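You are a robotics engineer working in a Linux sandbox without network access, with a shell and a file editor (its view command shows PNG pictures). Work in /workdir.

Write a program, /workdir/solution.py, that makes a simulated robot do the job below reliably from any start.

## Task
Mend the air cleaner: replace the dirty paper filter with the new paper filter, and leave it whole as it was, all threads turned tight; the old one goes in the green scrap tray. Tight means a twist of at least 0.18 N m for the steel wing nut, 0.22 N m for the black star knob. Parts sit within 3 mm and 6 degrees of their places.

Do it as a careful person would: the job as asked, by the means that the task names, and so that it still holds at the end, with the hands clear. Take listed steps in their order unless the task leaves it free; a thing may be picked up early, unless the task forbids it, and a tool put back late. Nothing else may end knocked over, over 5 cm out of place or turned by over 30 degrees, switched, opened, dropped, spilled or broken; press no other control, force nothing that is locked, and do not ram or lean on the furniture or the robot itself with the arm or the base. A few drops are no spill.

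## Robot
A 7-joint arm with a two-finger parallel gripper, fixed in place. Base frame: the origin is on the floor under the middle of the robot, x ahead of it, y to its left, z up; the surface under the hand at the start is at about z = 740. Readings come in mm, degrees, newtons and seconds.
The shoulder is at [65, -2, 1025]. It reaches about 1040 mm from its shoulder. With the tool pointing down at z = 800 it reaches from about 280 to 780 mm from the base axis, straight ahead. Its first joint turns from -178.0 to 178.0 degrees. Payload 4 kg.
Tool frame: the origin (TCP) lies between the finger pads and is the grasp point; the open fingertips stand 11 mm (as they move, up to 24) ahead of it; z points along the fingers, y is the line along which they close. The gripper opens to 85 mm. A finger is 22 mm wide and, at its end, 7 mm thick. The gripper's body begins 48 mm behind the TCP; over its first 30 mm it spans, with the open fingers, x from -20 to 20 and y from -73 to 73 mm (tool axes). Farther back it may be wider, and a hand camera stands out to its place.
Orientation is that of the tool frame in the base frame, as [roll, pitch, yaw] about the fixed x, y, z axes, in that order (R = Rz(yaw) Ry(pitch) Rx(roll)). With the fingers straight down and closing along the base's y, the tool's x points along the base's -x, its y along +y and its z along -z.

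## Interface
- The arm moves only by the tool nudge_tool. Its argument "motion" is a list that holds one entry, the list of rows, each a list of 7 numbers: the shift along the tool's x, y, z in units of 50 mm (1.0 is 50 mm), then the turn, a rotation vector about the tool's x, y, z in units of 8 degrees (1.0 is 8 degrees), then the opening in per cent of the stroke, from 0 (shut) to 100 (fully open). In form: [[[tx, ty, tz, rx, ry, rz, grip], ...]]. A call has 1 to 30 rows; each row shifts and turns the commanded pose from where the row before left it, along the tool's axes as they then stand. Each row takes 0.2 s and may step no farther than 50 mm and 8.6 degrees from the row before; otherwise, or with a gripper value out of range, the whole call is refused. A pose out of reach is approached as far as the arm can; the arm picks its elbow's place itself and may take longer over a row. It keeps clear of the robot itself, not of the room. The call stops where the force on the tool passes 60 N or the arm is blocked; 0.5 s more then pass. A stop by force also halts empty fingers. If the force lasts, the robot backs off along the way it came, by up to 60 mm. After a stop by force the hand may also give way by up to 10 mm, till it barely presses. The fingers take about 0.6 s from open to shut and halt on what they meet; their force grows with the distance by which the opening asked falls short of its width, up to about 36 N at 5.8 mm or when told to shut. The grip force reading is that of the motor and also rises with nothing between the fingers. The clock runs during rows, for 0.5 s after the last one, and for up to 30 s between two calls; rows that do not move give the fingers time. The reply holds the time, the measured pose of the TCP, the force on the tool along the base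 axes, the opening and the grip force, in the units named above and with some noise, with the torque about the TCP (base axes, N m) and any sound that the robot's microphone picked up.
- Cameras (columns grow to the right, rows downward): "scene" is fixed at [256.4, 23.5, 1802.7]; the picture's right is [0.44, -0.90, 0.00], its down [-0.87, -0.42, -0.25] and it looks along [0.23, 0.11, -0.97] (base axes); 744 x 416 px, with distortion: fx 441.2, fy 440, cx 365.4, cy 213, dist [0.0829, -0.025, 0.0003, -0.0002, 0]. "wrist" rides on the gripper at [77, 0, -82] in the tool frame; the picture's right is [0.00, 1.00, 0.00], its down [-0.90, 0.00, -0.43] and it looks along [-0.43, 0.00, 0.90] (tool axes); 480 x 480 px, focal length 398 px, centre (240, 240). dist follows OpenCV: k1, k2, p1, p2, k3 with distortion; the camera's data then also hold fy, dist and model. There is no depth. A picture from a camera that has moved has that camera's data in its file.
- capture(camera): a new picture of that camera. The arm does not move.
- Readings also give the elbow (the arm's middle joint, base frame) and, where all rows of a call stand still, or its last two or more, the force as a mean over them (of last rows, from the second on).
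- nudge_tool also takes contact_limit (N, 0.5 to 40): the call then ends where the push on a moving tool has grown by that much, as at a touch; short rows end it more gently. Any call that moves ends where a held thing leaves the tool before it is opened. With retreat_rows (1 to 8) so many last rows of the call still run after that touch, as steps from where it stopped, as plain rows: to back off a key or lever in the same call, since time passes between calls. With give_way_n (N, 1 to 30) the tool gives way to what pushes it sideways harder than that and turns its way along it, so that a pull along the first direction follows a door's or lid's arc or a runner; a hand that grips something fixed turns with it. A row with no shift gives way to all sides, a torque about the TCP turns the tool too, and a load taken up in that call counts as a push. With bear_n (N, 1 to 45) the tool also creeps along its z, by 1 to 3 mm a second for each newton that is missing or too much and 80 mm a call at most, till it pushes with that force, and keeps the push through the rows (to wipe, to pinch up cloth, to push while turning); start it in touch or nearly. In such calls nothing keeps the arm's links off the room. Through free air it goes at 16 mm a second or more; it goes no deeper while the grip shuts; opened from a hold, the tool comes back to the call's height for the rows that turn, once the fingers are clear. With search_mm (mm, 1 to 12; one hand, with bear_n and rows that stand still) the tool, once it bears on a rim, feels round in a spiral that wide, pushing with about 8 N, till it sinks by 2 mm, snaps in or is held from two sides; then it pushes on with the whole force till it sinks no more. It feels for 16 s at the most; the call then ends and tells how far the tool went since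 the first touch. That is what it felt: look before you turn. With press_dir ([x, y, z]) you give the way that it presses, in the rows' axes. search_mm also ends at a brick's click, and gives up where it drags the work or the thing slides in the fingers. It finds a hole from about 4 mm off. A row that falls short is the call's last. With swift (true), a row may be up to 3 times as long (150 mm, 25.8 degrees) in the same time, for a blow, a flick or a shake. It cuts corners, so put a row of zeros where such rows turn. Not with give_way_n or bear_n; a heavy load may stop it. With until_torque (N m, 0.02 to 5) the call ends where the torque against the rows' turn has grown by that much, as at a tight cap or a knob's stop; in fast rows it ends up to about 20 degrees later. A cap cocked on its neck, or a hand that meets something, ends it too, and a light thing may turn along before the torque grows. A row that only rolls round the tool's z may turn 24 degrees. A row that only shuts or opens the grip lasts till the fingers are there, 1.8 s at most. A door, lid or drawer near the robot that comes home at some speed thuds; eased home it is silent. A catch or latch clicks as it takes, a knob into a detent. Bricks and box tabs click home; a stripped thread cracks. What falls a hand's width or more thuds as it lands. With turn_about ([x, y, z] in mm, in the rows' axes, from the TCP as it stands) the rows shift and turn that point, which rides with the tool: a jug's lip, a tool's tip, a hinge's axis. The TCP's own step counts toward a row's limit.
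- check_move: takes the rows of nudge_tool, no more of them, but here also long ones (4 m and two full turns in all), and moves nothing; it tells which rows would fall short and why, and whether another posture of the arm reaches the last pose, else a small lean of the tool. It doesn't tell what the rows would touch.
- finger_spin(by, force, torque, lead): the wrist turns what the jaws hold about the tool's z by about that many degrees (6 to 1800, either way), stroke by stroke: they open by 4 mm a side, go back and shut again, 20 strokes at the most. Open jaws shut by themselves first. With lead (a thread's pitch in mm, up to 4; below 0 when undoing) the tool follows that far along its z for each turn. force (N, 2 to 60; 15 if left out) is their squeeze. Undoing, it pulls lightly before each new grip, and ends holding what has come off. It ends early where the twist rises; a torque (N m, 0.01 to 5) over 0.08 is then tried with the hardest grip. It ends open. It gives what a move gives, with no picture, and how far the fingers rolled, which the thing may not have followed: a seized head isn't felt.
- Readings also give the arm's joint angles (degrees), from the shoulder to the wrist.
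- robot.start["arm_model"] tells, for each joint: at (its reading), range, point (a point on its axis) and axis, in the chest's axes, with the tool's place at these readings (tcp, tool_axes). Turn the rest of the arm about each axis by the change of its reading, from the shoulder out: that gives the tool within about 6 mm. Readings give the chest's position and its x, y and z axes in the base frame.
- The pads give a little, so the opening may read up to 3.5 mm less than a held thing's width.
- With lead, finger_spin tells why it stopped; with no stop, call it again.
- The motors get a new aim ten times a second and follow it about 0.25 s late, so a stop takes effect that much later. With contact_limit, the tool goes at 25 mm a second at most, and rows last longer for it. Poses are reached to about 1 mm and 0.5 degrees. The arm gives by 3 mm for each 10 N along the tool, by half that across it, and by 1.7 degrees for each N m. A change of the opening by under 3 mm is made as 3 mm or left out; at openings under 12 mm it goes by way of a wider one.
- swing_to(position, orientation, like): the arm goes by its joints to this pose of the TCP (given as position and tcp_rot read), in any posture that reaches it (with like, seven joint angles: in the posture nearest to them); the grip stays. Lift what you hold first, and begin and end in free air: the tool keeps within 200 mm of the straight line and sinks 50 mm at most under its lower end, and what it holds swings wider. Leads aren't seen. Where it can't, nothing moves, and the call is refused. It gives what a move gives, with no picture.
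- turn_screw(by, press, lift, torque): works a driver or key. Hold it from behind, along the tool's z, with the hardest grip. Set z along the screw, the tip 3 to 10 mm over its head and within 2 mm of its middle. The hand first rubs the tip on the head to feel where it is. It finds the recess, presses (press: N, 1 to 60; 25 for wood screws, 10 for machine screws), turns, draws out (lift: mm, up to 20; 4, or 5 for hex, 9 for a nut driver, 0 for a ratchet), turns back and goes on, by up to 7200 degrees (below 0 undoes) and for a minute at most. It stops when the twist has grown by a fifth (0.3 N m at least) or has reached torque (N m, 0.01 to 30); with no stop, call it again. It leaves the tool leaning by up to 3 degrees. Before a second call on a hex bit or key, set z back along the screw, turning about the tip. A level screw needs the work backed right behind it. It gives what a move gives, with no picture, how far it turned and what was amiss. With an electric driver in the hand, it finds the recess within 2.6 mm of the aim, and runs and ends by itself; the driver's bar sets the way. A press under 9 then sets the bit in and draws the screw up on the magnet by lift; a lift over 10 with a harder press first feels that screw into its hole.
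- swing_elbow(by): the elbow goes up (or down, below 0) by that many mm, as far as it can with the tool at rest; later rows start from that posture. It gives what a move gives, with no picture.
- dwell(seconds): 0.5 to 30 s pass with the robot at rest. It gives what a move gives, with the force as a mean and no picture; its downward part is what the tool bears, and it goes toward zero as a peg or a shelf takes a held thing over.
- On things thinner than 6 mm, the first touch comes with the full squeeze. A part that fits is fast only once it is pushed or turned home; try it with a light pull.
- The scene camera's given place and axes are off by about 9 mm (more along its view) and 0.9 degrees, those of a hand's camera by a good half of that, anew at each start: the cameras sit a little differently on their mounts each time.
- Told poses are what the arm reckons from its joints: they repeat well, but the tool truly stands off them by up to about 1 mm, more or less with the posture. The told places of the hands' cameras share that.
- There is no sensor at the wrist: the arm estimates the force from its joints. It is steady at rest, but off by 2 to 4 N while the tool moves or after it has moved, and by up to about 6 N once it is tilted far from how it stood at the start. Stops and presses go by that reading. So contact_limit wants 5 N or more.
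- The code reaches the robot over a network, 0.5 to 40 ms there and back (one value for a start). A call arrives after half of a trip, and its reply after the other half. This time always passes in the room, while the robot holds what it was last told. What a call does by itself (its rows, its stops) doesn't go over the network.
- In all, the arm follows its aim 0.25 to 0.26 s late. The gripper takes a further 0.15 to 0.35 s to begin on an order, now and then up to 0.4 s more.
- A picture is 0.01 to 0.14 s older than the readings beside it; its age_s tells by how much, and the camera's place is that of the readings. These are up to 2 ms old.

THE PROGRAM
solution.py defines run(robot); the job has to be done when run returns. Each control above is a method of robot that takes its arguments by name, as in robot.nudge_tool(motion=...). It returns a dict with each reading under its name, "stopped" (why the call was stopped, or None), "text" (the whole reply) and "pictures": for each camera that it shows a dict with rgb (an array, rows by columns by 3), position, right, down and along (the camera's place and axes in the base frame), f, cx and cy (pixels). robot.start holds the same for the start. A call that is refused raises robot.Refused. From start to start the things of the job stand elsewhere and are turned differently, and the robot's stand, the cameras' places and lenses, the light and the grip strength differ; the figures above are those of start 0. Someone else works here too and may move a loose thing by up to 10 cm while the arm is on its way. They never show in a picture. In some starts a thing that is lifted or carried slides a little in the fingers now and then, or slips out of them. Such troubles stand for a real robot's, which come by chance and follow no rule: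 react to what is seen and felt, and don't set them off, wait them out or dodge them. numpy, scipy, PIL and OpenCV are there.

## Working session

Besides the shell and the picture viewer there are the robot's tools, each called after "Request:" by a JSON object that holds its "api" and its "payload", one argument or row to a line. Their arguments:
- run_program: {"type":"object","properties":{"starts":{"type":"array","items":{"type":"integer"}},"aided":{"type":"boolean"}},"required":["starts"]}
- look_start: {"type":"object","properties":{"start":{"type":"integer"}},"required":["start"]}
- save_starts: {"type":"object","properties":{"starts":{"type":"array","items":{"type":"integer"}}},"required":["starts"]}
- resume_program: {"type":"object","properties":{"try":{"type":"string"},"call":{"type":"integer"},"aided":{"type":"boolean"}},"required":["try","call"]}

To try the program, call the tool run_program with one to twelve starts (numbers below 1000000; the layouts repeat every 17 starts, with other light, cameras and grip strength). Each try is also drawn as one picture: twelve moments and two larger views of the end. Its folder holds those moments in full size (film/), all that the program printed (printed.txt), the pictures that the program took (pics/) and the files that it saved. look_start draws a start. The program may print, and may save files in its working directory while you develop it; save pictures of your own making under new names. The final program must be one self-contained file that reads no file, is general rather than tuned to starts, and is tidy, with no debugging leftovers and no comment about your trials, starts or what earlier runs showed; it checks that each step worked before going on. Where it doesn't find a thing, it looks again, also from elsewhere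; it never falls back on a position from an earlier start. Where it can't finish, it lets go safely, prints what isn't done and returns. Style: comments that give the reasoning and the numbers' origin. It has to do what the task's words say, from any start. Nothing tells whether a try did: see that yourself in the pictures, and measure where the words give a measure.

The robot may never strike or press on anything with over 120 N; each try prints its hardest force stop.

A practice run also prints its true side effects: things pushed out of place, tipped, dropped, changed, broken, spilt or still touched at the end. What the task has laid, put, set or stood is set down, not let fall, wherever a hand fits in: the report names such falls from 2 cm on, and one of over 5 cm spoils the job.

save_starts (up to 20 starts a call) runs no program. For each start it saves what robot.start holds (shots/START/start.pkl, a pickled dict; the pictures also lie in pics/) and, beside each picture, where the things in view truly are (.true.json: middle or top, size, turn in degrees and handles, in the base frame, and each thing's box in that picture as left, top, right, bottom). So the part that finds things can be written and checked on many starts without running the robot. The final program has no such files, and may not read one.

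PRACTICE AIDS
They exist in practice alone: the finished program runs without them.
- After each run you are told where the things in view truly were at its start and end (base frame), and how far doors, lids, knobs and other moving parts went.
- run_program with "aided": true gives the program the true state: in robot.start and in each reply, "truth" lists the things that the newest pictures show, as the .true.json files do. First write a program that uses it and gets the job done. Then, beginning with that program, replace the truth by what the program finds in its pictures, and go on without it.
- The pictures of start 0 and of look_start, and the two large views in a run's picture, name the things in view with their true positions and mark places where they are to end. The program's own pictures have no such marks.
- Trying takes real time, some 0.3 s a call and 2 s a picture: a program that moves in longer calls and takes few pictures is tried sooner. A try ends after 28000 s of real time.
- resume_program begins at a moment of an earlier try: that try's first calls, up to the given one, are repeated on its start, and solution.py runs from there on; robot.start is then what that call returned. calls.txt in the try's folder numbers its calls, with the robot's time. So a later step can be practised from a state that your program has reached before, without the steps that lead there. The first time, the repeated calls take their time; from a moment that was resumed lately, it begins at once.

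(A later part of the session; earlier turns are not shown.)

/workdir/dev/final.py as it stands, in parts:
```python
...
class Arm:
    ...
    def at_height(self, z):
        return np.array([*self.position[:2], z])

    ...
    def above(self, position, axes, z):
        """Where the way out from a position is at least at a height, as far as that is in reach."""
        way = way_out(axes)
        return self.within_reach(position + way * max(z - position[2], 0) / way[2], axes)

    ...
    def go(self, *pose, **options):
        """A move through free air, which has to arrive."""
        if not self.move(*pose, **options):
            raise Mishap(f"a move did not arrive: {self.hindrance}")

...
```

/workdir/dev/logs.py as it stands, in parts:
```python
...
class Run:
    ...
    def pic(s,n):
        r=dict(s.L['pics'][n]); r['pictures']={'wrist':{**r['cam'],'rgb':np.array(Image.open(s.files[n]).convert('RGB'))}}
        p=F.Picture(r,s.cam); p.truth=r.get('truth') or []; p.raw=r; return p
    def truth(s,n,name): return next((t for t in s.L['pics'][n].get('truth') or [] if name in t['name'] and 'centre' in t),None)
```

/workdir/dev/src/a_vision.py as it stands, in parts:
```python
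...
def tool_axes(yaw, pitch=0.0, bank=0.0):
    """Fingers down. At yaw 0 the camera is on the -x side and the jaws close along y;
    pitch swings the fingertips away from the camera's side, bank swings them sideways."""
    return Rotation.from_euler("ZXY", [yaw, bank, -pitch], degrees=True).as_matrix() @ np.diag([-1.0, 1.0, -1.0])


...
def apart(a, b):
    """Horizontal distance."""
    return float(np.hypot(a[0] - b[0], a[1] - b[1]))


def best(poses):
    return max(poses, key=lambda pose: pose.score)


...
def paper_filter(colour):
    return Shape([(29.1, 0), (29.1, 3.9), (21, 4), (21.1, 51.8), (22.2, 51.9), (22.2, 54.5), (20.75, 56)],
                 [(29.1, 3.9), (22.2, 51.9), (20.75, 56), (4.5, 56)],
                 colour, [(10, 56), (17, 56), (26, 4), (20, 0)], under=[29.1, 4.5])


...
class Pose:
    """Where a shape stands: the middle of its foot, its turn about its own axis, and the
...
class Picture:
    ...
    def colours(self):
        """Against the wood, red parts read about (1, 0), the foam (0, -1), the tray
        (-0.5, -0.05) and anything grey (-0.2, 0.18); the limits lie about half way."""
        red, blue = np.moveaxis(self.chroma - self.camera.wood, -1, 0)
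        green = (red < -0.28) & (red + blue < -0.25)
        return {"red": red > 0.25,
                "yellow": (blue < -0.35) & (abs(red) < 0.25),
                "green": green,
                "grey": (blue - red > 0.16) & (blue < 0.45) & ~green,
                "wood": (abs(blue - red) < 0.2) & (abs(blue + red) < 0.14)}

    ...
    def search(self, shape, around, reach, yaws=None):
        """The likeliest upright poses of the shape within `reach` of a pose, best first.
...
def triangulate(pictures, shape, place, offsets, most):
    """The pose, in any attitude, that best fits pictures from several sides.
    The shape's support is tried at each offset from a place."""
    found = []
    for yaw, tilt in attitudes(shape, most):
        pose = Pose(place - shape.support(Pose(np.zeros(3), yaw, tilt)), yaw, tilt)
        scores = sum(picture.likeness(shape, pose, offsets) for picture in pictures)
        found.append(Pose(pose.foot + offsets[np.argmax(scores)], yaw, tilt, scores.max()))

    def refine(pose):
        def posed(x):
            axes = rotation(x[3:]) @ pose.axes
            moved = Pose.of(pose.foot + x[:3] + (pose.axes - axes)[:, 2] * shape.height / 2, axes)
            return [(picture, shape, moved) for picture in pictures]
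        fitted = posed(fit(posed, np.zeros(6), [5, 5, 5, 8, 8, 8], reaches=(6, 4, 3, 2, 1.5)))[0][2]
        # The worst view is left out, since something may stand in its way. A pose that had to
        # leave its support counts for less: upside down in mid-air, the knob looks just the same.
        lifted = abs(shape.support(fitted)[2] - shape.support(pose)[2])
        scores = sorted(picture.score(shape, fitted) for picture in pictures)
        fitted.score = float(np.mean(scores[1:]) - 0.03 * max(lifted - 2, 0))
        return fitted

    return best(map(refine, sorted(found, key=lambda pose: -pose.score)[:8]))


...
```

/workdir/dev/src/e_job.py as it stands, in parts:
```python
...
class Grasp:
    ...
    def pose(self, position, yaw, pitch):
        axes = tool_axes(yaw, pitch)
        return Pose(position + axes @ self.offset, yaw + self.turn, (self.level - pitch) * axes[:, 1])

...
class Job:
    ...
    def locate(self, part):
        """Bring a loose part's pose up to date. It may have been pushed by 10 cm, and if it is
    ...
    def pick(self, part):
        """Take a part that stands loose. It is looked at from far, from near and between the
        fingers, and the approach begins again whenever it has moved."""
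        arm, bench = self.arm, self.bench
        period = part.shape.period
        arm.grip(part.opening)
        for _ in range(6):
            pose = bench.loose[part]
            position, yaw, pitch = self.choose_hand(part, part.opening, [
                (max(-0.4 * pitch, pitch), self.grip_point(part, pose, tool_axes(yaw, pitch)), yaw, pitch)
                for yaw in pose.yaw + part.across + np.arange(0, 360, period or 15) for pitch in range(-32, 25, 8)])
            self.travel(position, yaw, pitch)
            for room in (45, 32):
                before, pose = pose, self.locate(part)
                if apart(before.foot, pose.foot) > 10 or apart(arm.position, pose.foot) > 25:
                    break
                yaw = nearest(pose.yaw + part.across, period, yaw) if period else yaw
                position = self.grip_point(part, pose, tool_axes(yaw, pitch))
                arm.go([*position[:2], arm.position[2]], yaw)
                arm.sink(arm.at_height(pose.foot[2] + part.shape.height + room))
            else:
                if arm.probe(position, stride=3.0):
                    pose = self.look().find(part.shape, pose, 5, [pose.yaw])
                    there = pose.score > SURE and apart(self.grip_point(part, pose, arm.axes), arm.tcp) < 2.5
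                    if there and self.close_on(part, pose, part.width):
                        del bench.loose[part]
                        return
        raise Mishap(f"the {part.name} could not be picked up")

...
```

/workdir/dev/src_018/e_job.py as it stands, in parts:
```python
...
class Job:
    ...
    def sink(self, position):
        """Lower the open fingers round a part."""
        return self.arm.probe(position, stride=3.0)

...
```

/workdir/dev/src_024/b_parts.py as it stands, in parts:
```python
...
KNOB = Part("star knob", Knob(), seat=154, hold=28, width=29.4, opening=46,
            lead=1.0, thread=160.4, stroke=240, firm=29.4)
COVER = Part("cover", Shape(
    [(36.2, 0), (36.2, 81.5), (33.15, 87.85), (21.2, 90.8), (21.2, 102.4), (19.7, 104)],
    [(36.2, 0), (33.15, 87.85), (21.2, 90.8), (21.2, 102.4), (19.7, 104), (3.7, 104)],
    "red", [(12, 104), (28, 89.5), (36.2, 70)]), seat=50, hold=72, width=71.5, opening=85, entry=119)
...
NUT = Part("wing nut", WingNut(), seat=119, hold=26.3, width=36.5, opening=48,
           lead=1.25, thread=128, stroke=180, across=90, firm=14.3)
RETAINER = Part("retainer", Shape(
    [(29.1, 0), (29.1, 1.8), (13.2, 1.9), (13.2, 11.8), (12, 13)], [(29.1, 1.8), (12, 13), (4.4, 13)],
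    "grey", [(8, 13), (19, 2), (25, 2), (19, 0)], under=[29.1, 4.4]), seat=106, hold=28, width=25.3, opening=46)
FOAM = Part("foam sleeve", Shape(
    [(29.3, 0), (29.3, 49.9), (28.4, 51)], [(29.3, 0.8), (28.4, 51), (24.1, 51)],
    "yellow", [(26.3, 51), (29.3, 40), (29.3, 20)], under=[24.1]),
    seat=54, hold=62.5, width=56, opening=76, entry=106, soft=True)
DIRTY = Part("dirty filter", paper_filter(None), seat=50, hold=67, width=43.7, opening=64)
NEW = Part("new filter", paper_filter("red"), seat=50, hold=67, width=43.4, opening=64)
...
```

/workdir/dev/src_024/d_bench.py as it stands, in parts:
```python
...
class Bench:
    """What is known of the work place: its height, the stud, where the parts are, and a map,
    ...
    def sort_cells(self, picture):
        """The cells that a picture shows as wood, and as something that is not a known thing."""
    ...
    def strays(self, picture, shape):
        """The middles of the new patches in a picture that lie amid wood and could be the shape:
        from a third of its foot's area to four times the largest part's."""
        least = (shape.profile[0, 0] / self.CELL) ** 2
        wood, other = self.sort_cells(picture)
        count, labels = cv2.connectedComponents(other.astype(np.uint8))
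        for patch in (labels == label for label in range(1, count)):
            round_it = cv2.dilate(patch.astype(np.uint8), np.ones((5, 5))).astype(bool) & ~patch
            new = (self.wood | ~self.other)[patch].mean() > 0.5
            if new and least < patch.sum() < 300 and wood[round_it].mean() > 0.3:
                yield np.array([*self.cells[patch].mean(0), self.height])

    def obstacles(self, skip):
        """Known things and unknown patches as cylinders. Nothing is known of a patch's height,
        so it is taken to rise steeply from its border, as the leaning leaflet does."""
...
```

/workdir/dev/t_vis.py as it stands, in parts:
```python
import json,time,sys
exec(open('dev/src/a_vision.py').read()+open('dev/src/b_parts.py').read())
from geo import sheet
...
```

```bash
cd /workdir && python - <<'E'
def sub(path, pairs):
    s=open(path).read()
    for a,b in pairs:
        assert s.count(a)==1,(s.count(a),a)
        s=s.replace(a,b)
    open(path,'w').write(s)
sub('dev/src/a_vision.py',[
('''        """Against the wood, red parts read about (1, 0), the foam (0, -1), the tray
        (-0.5, -0.05) and anything grey (-0.2, 0.18); the limits lie about half way."""''',
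'''        """Against the wood, red parts read about (0.8, 0), the dirty filter (0.05, 0.15), the foam (0, -1),
        the tray (-0.5, -0.05) and anything grey (-0.2, 0.18); the limits lie about half way."""'''),
('''        return {"red": red > 0.25,
''','''        return {"red": red > 0.25,
                "dull": red < 0.25,
'''),
('''    return best(map(refine, sorted(found, key=lambda pose: -pose.score)[:8]))''',
'''    found.sort(key=lambda pose: -pose.score)
    return best(map(refine, [*found[:8], next(pose for pose in found if not pose.lean)]))'''),
])
sub('dev/src/b_parts.py',[('paper_filter(None)','paper_filter("dull")')])
sub('dev/src/e_job.py',[
('''                before, pose = pose, self.locate(part)
                if apart(before.foot, pose.foot) > 10 or apart(arm.position, pose.foot) > 25:
                    break
''','''                hand, before, pose = arm.position, pose, self.locate(part)
                if apart(before.foot, pose.foot) > 10 or apart(hand, arm.position) > 1:
                    break
'''),
('''                arm.go([*position[:2], arm.position[2]], yaw)
                arm.sink(arm.at_height(pose.foot[2] + part.shape.height + room))
''','''                arm.go(arm.above(position, tool_axes(yaw, pitch), hand[2]), yaw)
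                arm.sink(np.array([*position[:2], pose.foot[2] + part.shape.height + room]))
'''),
])
sub('dev/src/d_bench.py',[
('''        """The middles of the new patches in a picture that lie amid wood and could be the shape:
        from a third of its foot's area to four times the largest part's."""
        least = (shape.profile[0, 0] / self.CELL) ** 2
        wood, other = self.sort_cells(picture)
        count, labels = cv2.connectedComponents(other.astype(np.uint8))
        for patch in (labels == label for label in range(1, count)):
            round_it = cv2.dilate(patch.astype(np.uint8), np.ones((5, 5))).astype(bool) & ~patch
            new = (self.wood | ~self.other)[patch].mean() > 0.5
            if new and least < patch.sum() < 300 and wood[round_it].mean() > 0.3:
                yield np.array([*self.cells[patch].mean(0), self.height])
''','''        """The middles of the new patches in a picture that lie amid wood and could be the shape:
        from a third of its foot's area to four times the largest part's. One that touches
        the bench's edge or another thing shows only where there was plain wood before."""
        least = (shape.profile[0, 0] / self.CELL) ** 2
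        wood, other = self.sort_cells(picture)
        for cells in (other, other & self.wood & ~self.other):
            count, labels = cv2.connectedComponents(cells.astype(np.uint8))
            for patch in (labels == label for label in range(1, count)):
                round_it = cv2.dilate(patch.astype(np.uint8), np.ones((5, 5))).astype(bool) & ~patch
                new = (self.wood | ~self.other)[patch].mean() > 0.5
                if new and least < patch.sum() < 300 and wood[round_it].mean() > 0.3:
                    yield np.array([*self.cells[patch].mean(0), self.height])
''')])
E
dev/build.sh; cd dev; cat > t_stray.py <<'E'
from logs import *
def bench(R,n):
    b=F.Bench(R.stud[2]); b.stud=F.Pose(R.stud,0.); b.wood,b.other=R.L['map']
    b.loose={getattr(F,k):F.Pose(*v) for k,v in R.L['pics'][n]['loose'].items()}; return b
NM={'star knob':'KNOB','cover':'COVER','wing nut':'NUT','retainer':'RETAINER','foam sleeve':'FOAM','dirty filter':'DIRTY','new filter':'NEW'}
TR=dict(KNOB='knob', COVER='cover', NUT='wing nut', RETAINER='retainer', FOAM='foam', DIRTY='dirty', NEW='new paper')
if __name__=='__main__':
  tot=fa=0
  for run,starts in ((26,[1,3,4,6,8,10,11,13,14,15,16,0]),(25,[2,3,5,12])):
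    for st in starts:
        R=Run(run,st); part=None; k=0
        for l in open(R.dir+'/printed.txt'):
            m=re.search(r'> hunt ([a-z ]+?)  t=',l)
            if m: part=NM[m[1]]
            m=re.search(r'#(\d+) strays (.*)',l)
            if m and k<9:
                k+=1; n=int(m[1]); p=R.pic(n); c=[x[:2].round() for x in bench(R,n).strays(p,getattr(F,part).shape)]; old=eval(m[2]); t=R.truth(n,TR[part])
                d=lambda cs: round(min([F.apart(x,t['centre']) for x in cs]+[999])) if t else None
                extra=[x.tolist() for x in c if all(F.apart(x,o)>20 for o in old)]
                tot+=1; fa+=len(extra)
                if extra or (t and d(c)>30): print(run,st,n,part,t and t['centre'],'old',d(old),len(old),'new',d(c),extra)
  print(tot,fa)
E
python t_stray.py
```

```text
1656 dev/final.py
26 1 86 DIRTY [491.0, -75.0, 768.0] old 4 1 new 4 [[290.0, -175.0]]
26 1 117 FOAM [430.0, -30.0, 766.0] old 5 1 new 5 [[290.0, -175.0]]
26 3 23 KNOB [374.0, 227.0, 750.0] old 2 3 new 2 [[190.0, 270.0], [190.0, 370.0]]
26 3 28 KNOB [338.0, 299.0, 750.0] old 4 1 new 4 [[190.0, 310.0]]
26 3 74 FOAM [465.0, 268.0, 766.0] old 8 2 new 1 [[190.0, 310.0]]
26 3 177 KNOB [592.0, 26.0, 755.0] old 10 1 new 10 [[590.0, -490.0]]
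26 4 23 KNOB [561.0, 200.0, 750.0] old 2 1 new 2 [[326.0, 66.0]]
26 4 93 RETAINER [955.0, 18.0, 746.0] old 999 0 new 999 []
26 4 94 RETAINER [955.0, 18.0, 746.0] old 999 0 new 999 []
26 6 79 NEW [730.0, 406.0, 765.0] old 21 1 new 21 [[790.0, 420.0]]
26 6 184 KNOB [456.0, 266.0, 750.0] old 1 3 new 1 [[240.0, 220.0], [780.0, 255.0]]
26 6 198 KNOB [518.0, 319.0, 755.0] old 3 2 new 3 [[240.0, 210.0]]
26 8 47 NUT [640.0, -10.0, 748.0] old 0 3 new 0 [[757.0, 92.0]]
26 8 93 NUT [640.0, -10.0, 748.0] old 0 1 new 0 [[830.0, -125.0], [752.0, 108.0]]
26 10 23 KNOB [-929.0, 816.0, 10.0] old 999 2 new 999 []
26 10 32 KNOB [-929.0, 816.0, 10.0] old 999 0 new 999 [[865.0, 50.0], [905.0, 40.0]]
26 10 33 KNOB [-929.0, 816.0, 10.0] old 999 5 new 999 [[650.0, -510.0], [670.0, -450.0], [720.0, -450.0], [750.0, -455.0], [750.0, -390.0], [675.0, -365.0], [700.0, -370.0], [610.0, -360.0], [770.0, -350.0], [680.0, -320.0], [700.0, -320.0], [740.0, -305.0]]
26 10 46 KNOB [-929.0, 816.0, 10.0] old 999 0 new 999 [[240.0, 225.0]]
26 10 47 KNOB [-929.0, 816.0, 10.0] old 999 0 new 999 []
26 10 48 KNOB [-929.0, 816.0, 10.0] old 999 2 new 999 [[610.0, -290.0]]
26 10 101 KNOB [-929.0, 816.0, 10.0] old 999 0 new 999 []
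26 10 102 KNOB [-929.0, 816.0, 10.0] old 999 7 new 999 [[750.0, -330.0], [740.0, -310.0], [865.0, 50.0], [910.0, 40.0], [850.0, 80.0], [860.0, 120.0], [870.0, 160.0]]
26 10 111 KNOB [-929.0, 816.0, 10.0] old 999 0 new 999 []
26 11 153 COVER [344.0, 484.0, 776.0] old 999 0 new 999 []
26 11 154 COVER [344.0, 484.0, 776.0] old 999 0 new 999 []
26 11 155 COVER [344.0, 484.0, 776.0] old 999 0 new 999 []
26 11 156 COVER [344.0, 484.0, 776.0] old 999 0 new 7 [[337.0, 485.0]]
26 14 74 DIRTY [655.0, 119.0, 765.0] old 426 1 new 25 [[678.0, 129.0]]
26 14 114 NEW [580.0, -116.0, 772.0] old 619 1 new 619 []
26 14 119 NEW [580.0, -116.0, 772.0] old 620 1 new 620 []
26 15 26 KNOB [690.0, -148.0, 755.0] old 12 2 new 12 [[760.0, 20.0]]
26 15 31 KNOB [716.0, 38.0, 755.0] old 5 1 new 5 [[868.0, -152.0], [760.0, 20.0]]
26 15 36 KNOB [661.0, 444.0, 750.0] old 7 1 new 7 [[240.0, 215.0]]
26 15 65 NUT [603.0, -60.0, 746.0] old 999 0 new 176 [[760.0, 20.0]]
26 15 66 NUT [603.0, -60.0, 746.0] old 999 0 new 176 [[760.0, 20.0]]
26 15 67 NUT [603.0, -60.0, 746.0] old 8 2 new 8 [[760.0, 20.0]]
26 16 64 FOAM [365.0, 258.0, 769.0] old 12 1 new 12 [[300.0, 155.0], [360.0, 740.0]]
26 16 71 FOAM [434.0, 382.0, 766.0] old 6 1 new 6 [[300.0, 155.0], [360.0, 740.0]]
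26 0 75 FOAM [544.0, 203.0, 861.0] old 999 0 new 999 []
26 0 76 FOAM [544.0, 203.0, 861.0] old 999 0 new 999 []
26 0 78 FOAM [544.0, 203.0, 861.0] old 999 0 new 999 []
26 0 79 FOAM [544.0, 203.0, 861.0] old 999 0 new 999 []
26 0 142 FOAM [640.0, -20.0, 766.0] old 1 2 new 1 [[760.0, 210.0]]
25 2 23 KNOB [559.0, 171.0, 750.0] old 3 1 new 3 [[330.0, 70.0]]
25 2 50 RETAINER [495.0, 90.0, 746.0] old 1 1 new 1 [[326.0, 72.0]]
25 2 85 FOAM [517.0, -19.0, 766.0] old 3 2 new 3 [[321.0, 68.0]]
25 2 138 KNOB [975.0, 478.0, 755.0] old 999 0 new 999 []
25 2 139 KNOB [975.0, 478.0, 755.0] old 999 0 new 999 []
25 2 140 KNOB [975.0, 478.0, 755.0] old 999 0 new 859 [[320.0, -77.0]]
25 2 141 KNOB [975.0, 478.0, 755.0] old 999 0 new 999 []
25 2 142 KNOB [975.0, 478.0, 755.0] old 999 0 new 656 [[326.0, 72.0], [340.0, 315.0]]
25 2 143 KNOB [975.0, 478.0, 755.0] old 859 2 new 825 [[687.0, -377.0], [678.0, -292.0]]
25 3 23 KNOB [420.0, 230.0, 750.0] old 3 2 new 3 [[190.0, 270.0], [190.0, 370.0]]
25 3 61 DIRTY None old None 3 new None [[574.0, -341.0]]
25 3 66 DIRTY [616.0, -9.0, 768.0] old 10 2 new 10 [[580.0, -340.0]]
25 3 82 DIRTY [449.0, 449.0, 765.0] old 9 1 new 9 [[190.0, 310.0]]
25 3 88 DIRTY [447.0, 441.0, 768.0] old 3 4 new 3 [[190.0, 310.0]]
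25 3 144 COVER [184.0, -15.0, 775.0] old 195 1 new 195 []
25 3 149 COVER [184.0, -14.0, 775.0] old 999 0 new 999 []
25 12 22 KNOB [143.0, 329.0, 10.0] old 999 0 new 999 []
25 12 23 KNOB [143.0, 329.0, 10.0] old 999 0 new 710 [[740.0, -130.0], [705.0, -105.0]]
25 12 24 KNOB [143.0, 329.0, 10.0] old 739 5 new 732 [[555.0, -510.0], [515.0, -450.0], [580.0, -450.0], [650.0, -460.0], [650.0, -390.0], [510.0, -360.0], [580.0, -360.0], [875.0, -105.0]]
25 12 37 KNOB [143.0, 329.0, 10.0] old 999 0 new 999 []
25 12 38 KNOB [143.0, 329.0, 10.0] old 999 0 new 999 []
25 12 39 KNOB [143.0, 329.0, 10.0] old 137 10 new 137 [[640.0, -420.0], [577.0, -325.0], [680.0, -315.0]]
25 12 48 KNOB [143.0, 329.0, 10.0] old 999 0 new 999 []
25 12 49 KNOB [143.0, 329.0, 10.0] old 999 0 new 710 [[740.0, -130.0], [705.0, -105.0]]
25 12 50 KNOB [143.0, 329.0, 10.0] old 739 7 new 732 [[555.0, -510.0], [580.0, -450.0], [650.0, -460.0], [650.0, -390.0], [580.0, -360.0], [870.0, -110.0]]
128 87
```

```bash
cd /workdir; ls; ls dev dev/src*; cat dev/build.sh; wc -l dev/src/*
```

```text
dev
pics
runs
shots
solution.py
start0
dev:
build.sh
col.py
dims.py
dims2.py
dims3.py
dims4.py
drift.py
ev.sh
final.py
geo.py
insp.py
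lib0.py
lib1.py
logs.py
mont.py
p.json
p2.json
pic.sh
show.sh
slides.py
src
src_018
src_024
sum.py
t_foam.py
t_lab.py
t_reg.py
t_stray.py
t_tmp.py
t_vis.py
tail.sh
x_drop.py
x_foam.py
x_round.py
zoom.py

dev/src:
a_vision.py
b_parts.py
c_arm.py
d_bench.py
e_job.py
z_dev.py

dev/src_018:
a_vision.py
b_parts.py
c_arm.py
d_bench.py
e_job.py
z_dev.py

dev/src_024:
a_vision.py
b_parts.py
c_arm.py
d_bench.py
e_job.py
z_dev.py
#!/bin/bash
cd /workdir
cat dev/src/[a-e]_*.py > dev/final.py
if [ "$1" = final ]; then cp dev/final.py solution.py; else cat dev/final.py dev/src/z_dev.py > solution.py; fi
python -c "import ast;ast.parse(open('solution.py').read())" && wc -l dev/final.py
  551 dev/src/a_vision.py
   59 dev/src/b_parts.py
  217 dev/src/c_arm.py
  128 dev/src/d_bench.py
  701 dev/src/e_job.py
  101 dev/src/z_dev.py
 1757 total
```

```bash
cd /workdir; cat dev/src/a_vision.py
```

```text
"""Replace the paper filter of the air cleaner.

The cleaner is a stack on one upright stud: paper filter, foam sleeve, retainer,
wing nut, cover, star knob. It is stripped from the top, each part being stood on a
free patch of the bench, and built up again around the new filter.

All places come from the wrist camera, by fitting the parts' outlines to the edges in
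its pictures. The parts have only about 0.5 mm of play on the stud, so the camera's
mount is first calibrated on the cleaner itself, and each part is looked at again
before it is gripped, in the hand, and after it is let go. A part that is not where
it should be is searched for in every attitude and set upright, and its step begins again.

Units are mm, degrees, N and N m. Heights of parts count from the bench top. The sizes
of the parts and fingers were measured in calibrated pictures of the wrist camera.
"""
from contextlib import suppress
from dataclasses import dataclass
from functools import cached_property
from itertools import product

import cv2
import numpy as np
from scipy.spatial.transform import Rotation

UP = np.array([0.0, 0.0, 1.0])
NO_LINES = np.zeros((0, 6))


# ---------------------------------------------------------------- geometry

def rotation(vector):
    """The matrix of a rotation vector given in degrees."""
    return Rotation.from_rotvec(vector, degrees=True).as_matrix()


def tool_axes(yaw, pitch=0.0, bank=0.0):
    """Fingers down. At yaw 0 the camera is on the -x side and the jaws close along y;
    pitch swings the fingertips away from the camera's side, bank swings them sideways."""
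    return Rotation.from_euler("ZXY", [yaw, bank, -pitch], degrees=True).as_matrix() @ np.diag([-1.0, 1.0, -1.0])


def tool_angles(axes):
    """The reverse of tool_axes."""
    yaw, bank, nod = Rotation.from_matrix(axes * [-1, 1, -1]).as_euler("ZXY", degrees=True)
    return yaw, -nod, bank


def way_out(axes):
    """The steepest way up on which the open fingers clear what is between them."""
    return unit(UP - axes[2, 1] * axes[:, 1])


def bearing(vector):
    return float(np.degrees(np.arctan2(vector[1], vector[0])))


def polar(radius, degrees):
    angle = np.radians(degrees)
    return np.stack([radius * np.cos(angle), radius * np.sin(angle)], -1)


def nearest(angle, period, to):
    """The one of angle + k * period that lies nearest to `to`."""
    return angle + period * round((to - angle) / period)


def unit(vectors):
    return vectors / np.maximum(np.linalg.norm(vectors, axis=-1, keepdims=True), 1e-9)


def apart(a, b):
    """Horizontal distance."""
    return float(np.hypot(a[0] - b[0], a[1] - b[1]))


def best(poses):
    return max(poses, key=lambda pose: pose.score)


def grid(reach, step):
    """Horizontal offsets that fill a square."""
    ticks = step * np.arange(-round(reach / step), round(reach / step) + 1)
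    x, y = np.meshgrid(ticks, ticks)
    return np.c_[x.ravel(), y.ravel(), np.zeros(x.size)]


def fingertip(opening):
    """How far the fingertips stand ahead of the TCP; they swing forward as they shut."""
    return float(np.interp(opening, [17, 30, 42, 55, 68, 85], [24.1, 23.6, 22.3, 20.2, 16.7, 10.9]))


# ---------------------------------------------------------------- shapes

def trace(corners, spacing=3.0):
    """Points along a polyline, each with its direction: rows of six numbers."""
    rows = []
    for a, b in zip(np.array(corners, float), np.array(corners, float)[1:]):
        count = max(1, round(np.linalg.norm(b - a) / spacing))
        rows += [[*(a + (b - a) * (i + 0.5) / count), *unit(b - a)] for i in range(count)]
    return np.array(rows)


def ring(radius, height):
    angles = np.linspace(0, 360, int(np.clip(2 * radius, 16, 56)), endpoint=False)
    return np.c_[polar(radius, angles), 0 * angles + height, polar(1, angles + 90), 0 * angles]


class Shape:
    """A body of revolution about z, with its origin in the middle of its foot.

    profile: (radius, height) from the foot upward; rings: the circles that show as edges;
    skin: circles on the surface that has the given colour; under: the radii of further rings
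    that show only from below; period: the turn after which it looks the same (0 if round).
    """
    period = 0

    def __init__(self, profile, rings, colour=None, skin=(), under=()):
        self.profile = np.array(profile, float)
        self.lines = np.vstack([NO_LINES, *(ring(*circle) for circle in rings)])
        self.under = np.vstack([NO_LINES, *(ring(radius, 0) for radius in under)])
        self.colour = colour
        self.skin = np.vstack([NO_LINES, *(ring(*circle)[::3] for circle in skin)])[:, :3]
        self.radius, self.height = self.profile.max(0)

    @cached_property
    def cloud(self):
        return np.vstack([self.lines, *(ring(*circle) for circle in self.profile)])[:, :3]

    def support(self, pose):
        """The point under the middle of the posed shape, level with its lowest point."""
        return np.array([*pose.to_base(self.height / 2 * UP)[:2], pose.to_base(self.cloud)[:, 2].min()])

    def contains(self, points):
        radius = np.interp(points[..., 2], self.profile[:, 1], self.profile[:, 0], 0, 0)
        return np.hypot(points[..., 0], points[..., 1]) < radius - 0.3

    def seen(self, points, eye):
        """Which points the body itself does not hide."""
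        steps = np.arange(1.0, 1.5 * self.height + 10, 1.5)
        rays = points[:, None] + unit(eye - points)[:, None] * steps[:, None]
        return ~self.contains(rays).any(1)

    def outline(self, eye):
        """The edges that depend on the eye: the two sides of each tall upright wall."""
        rows = [NO_LINES]
        off_axis = np.hypot(eye[0], eye[1])
        for (r, low), (r_above, high) in zip(self.profile, self.profile[1:]):
            if r == r_above and high - low > 30 and off_axis > r + 5:
                for side in (-1, 1):
                    x, y = polar(r, bearing(eye) + side * np.degrees(np.arccos(r / off_axis)))
                    rows.append(trace([(x, y, low + 3), (x, y, high - 3)], 5))
        return np.vstack(rows)

    def edges(self, eye):
        rows = np.vstack([self.lines, self.outline(eye), self.under if eye[2] < 0 else NO_LINES])
        return rows[self.seen(rows[:, :3], eye)]


class Knob(Shape):
    """Six lobes, one of them along x, from 6.3 to 19.3 mm above the foot of a round hub."""
    period = 60
    HUB = 9.2

    def __init__(self):
        super().__init__([(self.HUB, 0), (self.HUB, 6.2), (17, 6.3), (17, 19.3), (12, 20)], [],
                         "grey", [(4, 20), (10, 20), (11, 6)])

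    @staticmethod
    def star(degrees):
        angle = np.radians(6 * degrees)
        return 15.1 + 2.26 * np.cos(angle) - 0.17 * np.cos(2 * angle) - 0.1 * np.cos(3 * angle)

    def contains(self, points):
        x, y, z = np.moveaxis(points, -1, 0)
        radius = np.where(z > 6.6, self.star(np.degrees(np.arctan2(y, x))), self.HUB)
        return (np.hypot(x, y) < radius - 0.3) & (z > 0.3) & (z < 19.0)

    def outline(self, eye):
        """Black on black shows no edge, so only the silhouette counts: those stretches of the
        two rims at which either the wall or the face is turned to the eye, but not both,
        the lines along which the wall turns away, and the hub's end."""
        angles = np.arange(0.0, 360.0, 4.0)
        rim = polar(self.star(angles), angles)
        along = unit(polar(self.star(angles + 0.1), angles + 0.1) - rim)
        facing = ((eye[:2] - rim) * along[:, ::-1] * [1, -1]).sum(1) > 0
        rims = [np.c_[rim, 0 * angles + z, along, 0 * angles][facing != face_shows]
                for z, face_shows in ((6.3, eye[2] < 6.3), (19.3, eye[2] > 19.3))]
        spacing = 1.0 / max(np.hypot(*unit(eye)[:2]), 0.1)      # as dense in the picture as the rims
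        walls = [trace([(*point, 7.5), (*point, 18)], spacing) for point in rim[facing != np.roll(facing, 1)]]
        rows = np.vstack([*rims, *walls, ring(self.HUB, 0)])
        behind = rows[:, None, :3] - unit(eye - rows[:, :3])[:, None] * np.arange(1.0, 30.0)[:, None]
        return rows[~self.contains(behind).any(1)]


class WingNut(Shape):
    """A conical hub with two wings, 2.8 mm thick, along x."""
    period = 180
    WING = np.array([(7.4, 10.0), (9.4, 14.6), (13.5, 16.1), (17.3, 15.1), (18.4, 12.0)])

    def __init__(self):
        super().__init__([(8.4, 0), (7.35, 9.3)], [(8.4, 0), (7.35, 9.3), (4.15, 9.3)], under=[4.15])
        self.radius, self.height = self.WING.max(0)
        crests = [trace([(end * x, side, z) for x, z in self.WING], 1.5)
                  for end in (-1, 1) for side in (-1.4, 1.4)]
        tips = [trace([(end * 18.4, -1.4, 12), (end * 18.4, 1.4, 12)], 1.4) for end in (-1, 1)]
        self.lines = np.vstack([self.lines, *crests, *tips])

    def contains(self, points):
        x, y, z = np.moveaxis(points, -1, 0)
        crest = np.interp(abs(x), self.WING[:, 0], self.WING[:, 1], 0, 0)
        return super().contains(points) | ((abs(y) < 1.2) & (z < crest - 0.3) & (z > abs(x) - 9.5))


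class Cleaner(Shape):
    """The assembled cleaner: its dish and cover on a plate that is 6 mm thick."""
    period = 180
    PLATE = (39.6, 61.4)        # half its sides

    def __init__(self):
        super().__init__(
            [(20, 0), (21, 45.9), (40, 46), (40, 56), (36.2, 56.1), (36.2, 131.5), (33.15, 137.85),
             (21.2, 140.8), (21.2, 152.4), (19.7, 154), (15, 154.1), (17, 174)],
            [(40, 46), (33.15, 137.85), (19.7, 154)], "red", [(28, 139.5), (35, 135), (36.2, 122)])

    def outline(self, eye):
        """Of a side of the plate that faces the eye, the lower edge is the outline."""
        corners = np.array([(1, 1), (-1, 1), (-1, -1), (1, -1), (1, 1)]) * self.PLATE
        rows = [super().outline(eye)]
        for a, b in zip(corners, corners[1:]):
            z = 0 if (eye[:2] - (a + b) / 2) @ (a + b) > 0 else 6
            rows.append(trace([(*a, z), (*b, z)], 6))
        return np.vstack(rows)


class Tray(Shape):
    """An open box whose rim is 127 x 117 mm, 35 mm up."""
    period = 180

    def __init__(self):
        super().__init__([(82, 0), (82, 35)], [(82, 35)], "green", [(20, 4), (38, 4), (54, 30)])
        sides = [[(-52, 58.5 * s, 34), (52, 58.5 * s, 34)] for s in (-1, 1)]
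        sides += [[(63.5 * s, -47, 34), (63.5 * s, 47, 34)] for s in (-1, 1)]
        self.lines = np.vstack([trace(side, 6) for side in sides])

    def contains(self, points):
        return np.zeros(points.shape[:-1], bool)

    def outline(self, eye):
        return NO_LINES


def paper_filter(colour):
    return Shape([(29.1, 0), (29.1, 3.9), (21, 4), (21.1, 51.8), (22.2, 51.9), (22.2, 54.5), (20.75, 56)],
                 [(29.1, 3.9), (22.2, 51.9), (20.75, 56), (4.5, 56)],
                 colour, [(10, 56), (17, 56), (26, 4), (20, 0)], under=[29.1, 4.5])


# ---------------------------------------------------------------- pictures

@dataclass
class Pose:
    """Where a shape stands: the middle of its foot, its turn about its own axis, and the
    tilt of that axis as a rotation vector. `score` is the share of its edges that showed."""
    foot: np.ndarray
    yaw: float = 0.0
    tilt: tuple = (0.0, 0.0, 0.0)
    score: float = 0.0

    @classmethod
    def of(cls, foot, axes):
        tilt = np.array([*polar(bearing((axes[2, 2], np.hypot(*axes[:2, 2]))), bearing(axes[:, 2]) + 90), 0])
        return cls(foot, bearing(rotation(tilt).T @ axes[:, 0]), tilt)

    @cached_property
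    def axes(self):
        return rotation(self.tilt) @ rotation([0, 0, self.yaw])

    @property
    def lean(self):
        return float(np.linalg.norm(self.tilt))

    def to_base(self, points):
        return points @ self.axes.T + self.foot

    def to_own(self, points):
        return (points - self.foot) @ self.axes


class Camera:
    """What is learnt about the wrist camera during a run."""

    def __init__(self):
        self.mount = np.zeros(6)    # its true shift and turn from the told place, in its own axes
        self.margin = 7.0           # how well the fingers' place in the picture is known
        self.wood = None            # the bench's chroma, against which the colour cast is taken out


class Picture:
    def __init__(self, reading, camera):
        data = reading["pictures"]["wrist"]
        self.camera = camera
        self.rgb = np.asarray(data["rgb"], np.float32)
        self.smooth = cv2.GaussianBlur(self.rgb, (0, 0), 0.8)
        self.size = np.array(self.rgb.shape[1::-1])
        self.focal, self.centre = data["f"], np.array([data["cx"], data["cy"]]) - 0.5
        self.told_eye = np.array(data["position"], float)
        self.told_axes = np.array([data["right"], data["down"], data["along"]], float).T
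        self.tcp = np.array(reading["position"], float)
        self.tool = Rotation.from_euler("xyz", reading["tcp_rot"], degrees=True).as_matrix()
        self.opening = reading["gripper_width"]
        self.covered = self.finger_mask()

    @property
    def eye(self):
        return self.told_eye + self.told_axes @ self.camera.mount[:3]

    def project(self, points):
        local = (points - self.eye) @ (self.told_axes @ rotation(self.camera.mount[3:]))
        return local[..., :2] / np.maximum(local[..., 2:], 1.0) * self.focal + self.centre

    def hull(self, points):
        mask = np.zeros(self.rgb.shape[:2], np.uint8)
        pixels = np.clip(self.project(points), -5000, 5000).astype(np.int32)
        return cv2.fillConvexPoly(mask, cv2.convexHull(pixels), 1) > 0

    def finger_mask(self):
        """Each finger as two boxes, pad and links; the picture's border counts as covered too."""
        mask = np.ones(self.rgb.shape[:2], bool)
        mask[3:-3, 3:-3] = False
        half, tip, m = self.opening / 2, fingertip(self.opening), self.camera.margin
        boxes = [((-11 - m, 11 + m), (half - m, half + 14 + m), (tip + m, tip - 40)),
                 ((-18 - m, 18 + m), (half + 5 - m, 80), (tip - 24 + m, -45))]
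        for side in (-1, 1):
            for xs, ys, zs in boxes:
                corners = np.array([(x, side * y, z) for x in xs for y in ys for z in zs])
                mask |= self.hull(corners @ self.tool.T + self.tcp)
        return mask

    def hide(self, shape, pose):
        """Count a held part as covered, with room for it to have slid."""
        cloud = pose.to_base(1.1 * shape.cloud)
        self.covered |= self.hull(np.vstack([cloud, cloud - 10 * UP]))

    def index(self, pixels):
        """Rows and columns of the pixels; what lies outside lands on the covered border."""
        whole = np.clip(np.rint(pixels), 0, self.size - 1).astype(int)
        return whole[..., 1], whole[..., 0]

    @cached_property
    def chroma(self):
        """log(red / green) and log(blue / green), which a shadow leaves nearly unchanged."""
        logs = np.log(cv2.GaussianBlur(self.rgb, (0, 0), 1.5) + 4)
        return logs[..., ::2] - logs[..., 1:2]

    @cached_property
    def colours(self):
        """Against the wood, red parts read about (0.8, 0), the dirty filter (0.05, 0.15), the foam (0, -1),
        the tray (-0.5, -0.05) and anything grey (-0.2, 0.18); the limits lie about half way."""
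        red, blue = np.moveaxis(self.chroma - self.camera.wood, -1, 0)
        green = (red < -0.28) & (red + blue < -0.25)
        return {"red": red > 0.25,
                "dull": red < 0.25,
                "yellow": (blue < -0.35) & (abs(red) < 0.25),
                "green": green,
                "grey": (blue - red > 0.16) & (blue < 0.45) & ~green,
                "wood": (abs(blue - red) < 0.2) & (abs(blue + red) < 0.14)}

    @cached_property
    def gradient(self):
        return [cv2.Sobel(self.smooth, cv2.CV_32F, *order) / 8 for order in ((1, 0), (0, 1))]

    @cached_property
    def grain(self):
        """The slope that counts as an edge: well over the median, which is noise and wood grain."""
        return max(2.5, 2.5 * float(np.median(np.linalg.norm(self.gradient[0][::4, ::4], axis=2))))

    @cached_property
    def edge_maps(self):
        """For eight directions of the normal: how clear an edge lies within two pixels."""
        dx, dy = self.gradient
        xx, xy, yy = (dx * dx).sum(2), (dx * dy).sum(2), (dy * dy).sum(2)
        slopes = [np.sqrt(np.maximum(c * c * xx + 2 * c * s * xy + s * s * yy, 0))
                  for c, s in polar(1, np.arange(8) * 22.5).astype(np.float32)]
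        maps = []
        for k in range(8):
            excess = np.maximum(slopes[k] - 1.5 * slopes[k - 4] - self.grain / 2, 0)
            clear = cv2.dilate(excess / (excess + 2 * self.grain), np.ones((3, 3), np.uint8))
            maps.append(np.where(self.covered, 0.2, cv2.GaussianBlur(clear, (0, 0), 0.8)))
        return np.array(maps, np.float32)

    def drawn(self, shape, pose):
        """The shape's visible edge points, their pixels and their normals in the picture."""
        rows = shape.edges(pose.to_own(self.eye))
        pixels = self.project(pose.to_base(rows[:, :3]))
        along = unit(self.project(pose.to_base(rows[:, :3] + 0.1 * rows[:, 3:])) - pixels)
        return rows[:, :3], pixels, along[:, ::-1] * [-1, 1]

    def match(self, shape, pose, reach):
        """For each edge point, the best edge within `reach` pixels along its normal:
        points, edge pixels, normals, weights (0 where there is none)."""
        points, pixels, normals = self.drawn(shape, pose)
        free = ~self.covered[self.index(pixels)]
        points, pixels, normals = points[free], pixels[free], normals[free]
        if not len(points):
            return points, pixels, normals, np.zeros(0)
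        steps = np.arange(-reach - 0.5, reach + 0.6, 0.5)
        probes = (pixels[:, None] + normals[:, None] * steps[:, None]).astype(np.float32)
        dx, dy = (cv2.remap(g, probes, None, cv2.INTER_CUBIC) for g in self.gradient)
        nx, ny = normals.T[:, :, None, None]
        across = np.linalg.norm(dx * nx + dy * ny, axis=2)
        along = np.linalg.norm(dx * ny - dy * nx, axis=2)[:, 1:-1]
        before, slope, after = across[:, :-2], across[:, 1:-1], across[:, 2:]
        peak = (slope >= before) & (slope > after) & (slope > self.grain) & (slope > 1.4 * along)
        strength = peak * slope / (slope + 3 * self.grain)
        chosen = np.arange(len(points)), np.argmax(strength * np.exp(-0.5 * (steps[1:-1] / reach) ** 2), 1)
        bend = np.minimum(before - 2 * slope + after, -1e-6)[chosen]
        shift = steps[1:-1][chosen[1]] + peak[chosen] * 0.25 * (before - after)[chosen] / bend
        return points, pixels + normals * shift[:, None], normals, strength[chosen]

    def score(self, shape, pose):
        """The share of the shape's edge points that have an edge within about a pixel, less if
        the colour is wrong. Hidden points count a little, so a mere corner cannot score well."""
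        weights = self.match(shape, pose, 1.0)[3]
        hidden = len(shape.edges(pose.to_own(self.eye))) - len(weights)
        share = (weights > 0).sum() / max(len(weights) + 0.3 * hidden, 1)
        return float(share * min(1.0, self.coloured(shape, pose)[0] / 0.5))

    def coloured(self, shape, pose, offsets=np.zeros((1, 3))):
        """The share of the shape's skin that has its colour, for each offset of the pose."""
        skin = pose.to_base(shape.skin[shape.seen(shape.skin, pose.to_own(self.eye))])
        if not shape.colour or not len(skin):
            return np.ones(len(offsets))
        where = self.index(self.project(skin + offsets[:, None]))
        return np.where(self.covered[where], 0.25, self.colours[shape.colour][where]).mean(1)

    def likeness(self, shape, pose, offsets):
        """A quick, coarse score for each offset of the pose."""
        scores, colour = np.zeros(len(offsets)), self.coloured(shape, pose, offsets)
        likely = colour > 0.35
        if likely.any():
            points, _, normals = self.drawn(shape, pose)
            bins = np.rint(np.arctan2(normals[:, 1], normals[:, 0]) * 8 / np.pi).astype(int) % 8
            where = self.index(self.project(pose.to_base(points) + offsets[likely, None]))
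            scores[likely] = self.edge_maps[(bins, *where)].sum(1) / max(len(bins), 1) * np.sqrt(colour[likely])
        return scores

    def search(self, shape, around, reach, yaws=None):
        """The likeliest upright poses of the shape within `reach` of a pose, best first.
        The area is cut into tiles, within which the shape is seen from much the same side."""
        if yaws is None:
            yaws = around.yaw + np.arange(0, max(shape.period, 1), 7.5)
        half = min(reach, 25)
        step = 2.5 * np.linalg.norm(around.foot + shape.height * UP - self.eye) / self.focal
        offsets, found = grid(half, min(step, 3.0)), []
        for middle in around.foot + grid(reach - half, 2 * half):
            if (abs(self.project(middle + shape.height / 2 * UP) - self.centre) > 0.6 * self.size).any():
                continue
            for yaw in yaws:
                scores = self.likeness(shape, Pose(middle, yaw), offsets)
                if not scores.any():
                    break
                found.append(Pose(middle + offsets[np.argmax(scores)], yaw, score=scores.max()))
        return sorted(found, key=lambda pose: -pose.score)

    def refine(self, shape, pose, height=0.01, sideways=5.0):
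        """Fit the pose to the edges. The arguments say how far it may be off in height and sideways."""
        def posed(x):
            return [(self, shape, Pose(pose.foot + x[:3], pose.yaw + x[3], pose.tilt))]
        x = fit(posed, np.zeros(4), [sideways, sideways, height, 10 if shape.period else 0.01])
        fitted = posed(x)[0][2]
        fitted.score = self.score(shape, fitted)
        return fitted

    def find(self, shape, around, reach, yaws=None, **freedom):
        """The best fitting pose near `around`; its score tells whether it is the real thing."""
        fits = [self.refine(shape, pose, **freedom) for pose in self.search(shape, around, reach, yaws)[:3]]
        return best([Pose(around.foot, around.yaw), *fits])


def fit(posed, start, spread, reaches=(4, 3, 2, 1.5)):
    """Robust Gauss-Newton fit of parameters x, where posed(x) lists (picture, shape, pose).
    `spread` is how far each parameter is expected to lie from `start`."""
    x, prior = np.array(start, float), 0.25 / np.square(spread)
    for reach in reaches:
        matches = [picture.match(shape, pose, reach) for picture, shape, pose in posed(x)]
        strength = np.concatenate([match[3] for match in matches])

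        def misses(values):
            return np.concatenate([
                ((picture.project(pose.to_base(points)) - pixels) * normals).sum(1)
                for (picture, _, pose), (points, pixels, normals, _) in zip(posed(values), matches)])

        first = misses(x)
        slopes = np.array([(misses(x + 0.01 * e) - first) / 0.01 for e in np.eye(len(x))]).T
        step = np.zeros(len(x))
        for _ in range(4):
            weights = strength / (1 + (2.5 * (first + slopes @ step) / reach) ** 2)
            step = -np.linalg.solve(slopes.T @ (weights[:, None] * slopes) + np.diag(prior),
                                    slopes.T @ (weights * first) + prior * (x - start))
        x = x + step
    posed(x)
    return x


def attitudes(shape, most):
    """Yaws and tilts up to a lean of `most`, so close that any edge is within 3 mm of one."""
    step = np.clip(np.degrees(6 / np.hypot(shape.radius, shape.height / 2)), 7, 20)
    for lean in np.linspace(0, most, round(most / step) + 1):
        for way in np.linspace(0, 360, max(1, round(360 * np.sin(np.radians(lean)) / step)), endpoint=False):
            for yaw in np.arange(0, max(shape.period, 1), step):
                yield yaw, (*polar(lean, way), 0.0)


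def triangulate(pictures, shape, place, offsets, most):
    """The pose, in any attitude, that best fits pictures from several sides.
    The shape's support is tried at each offset from a place."""
    found = []
    for yaw, tilt in attitudes(shape, most):
        pose = Pose(place - shape.support(Pose(np.zeros(3), yaw, tilt)), yaw, tilt)
        scores = sum(picture.likeness(shape, pose, offsets) for picture in pictures)
        found.append(Pose(pose.foot + offsets[np.argmax(scores)], yaw, tilt, scores.max()))

    def refine(pose):
        def posed(x):
            axes = rotation(x[3:]) @ pose.axes
            moved = Pose.of(pose.foot + x[:3] + (pose.axes - axes)[:, 2] * shape.height / 2, axes)
            return [(picture, shape, moved) for picture in pictures]
        fitted = posed(fit(posed, np.zeros(6), [5, 5, 5, 8, 8, 8], reaches=(6, 4, 3, 2, 1.5)))[0][2]
        # The worst view is left out, since something may stand in its way. A pose that had to
        # leave its support counts for less: upside down in mid-air, the knob looks just the same.
        lifted = abs(shape.support(fitted)[2] - shape.support(pose)[2])
        scores = sorted(picture.score(shape, fitted) for picture in pictures)
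        fitted.score = float(np.mean(scores[1:]) - 0.03 * max(lifted - 2, 0))
        return fitted

    found.sort(key=lambda pose: -pose.score)
    return best(map(refine, [*found[:8], next(pose for pose in found if not pose.lean)]))


def label_bearing(pictures, foot):
    """Which way the cover's white label faces, from pictures all round. The label spans
    96 degrees of the red wall, from 28 to 62 mm above the foot."""
    angles = np.arange(0.0, 360.0, 0.5)
    wall = foot + np.array([np.c_[polar(36.2, angles), 0 * angles + z] for z in range(34, 58, 4)])
    white = np.zeros(len(angles))
    for picture in pictures:
        where = picture.index(picture.project(wall))
        in_view = ~picture.covered[where] & (np.cos(np.radians(angles - bearing(picture.eye - foot))) > 0.64)
        white += (in_view * np.where(picture.colours["red"][where], -1, 1)).sum(0)
    off_middle = abs((angles[:, None] - angles + 180) % 360 - 180)
    return float(angles[np.argmax(np.clip(51 - off_middle, 0, 6) @ white)])
```

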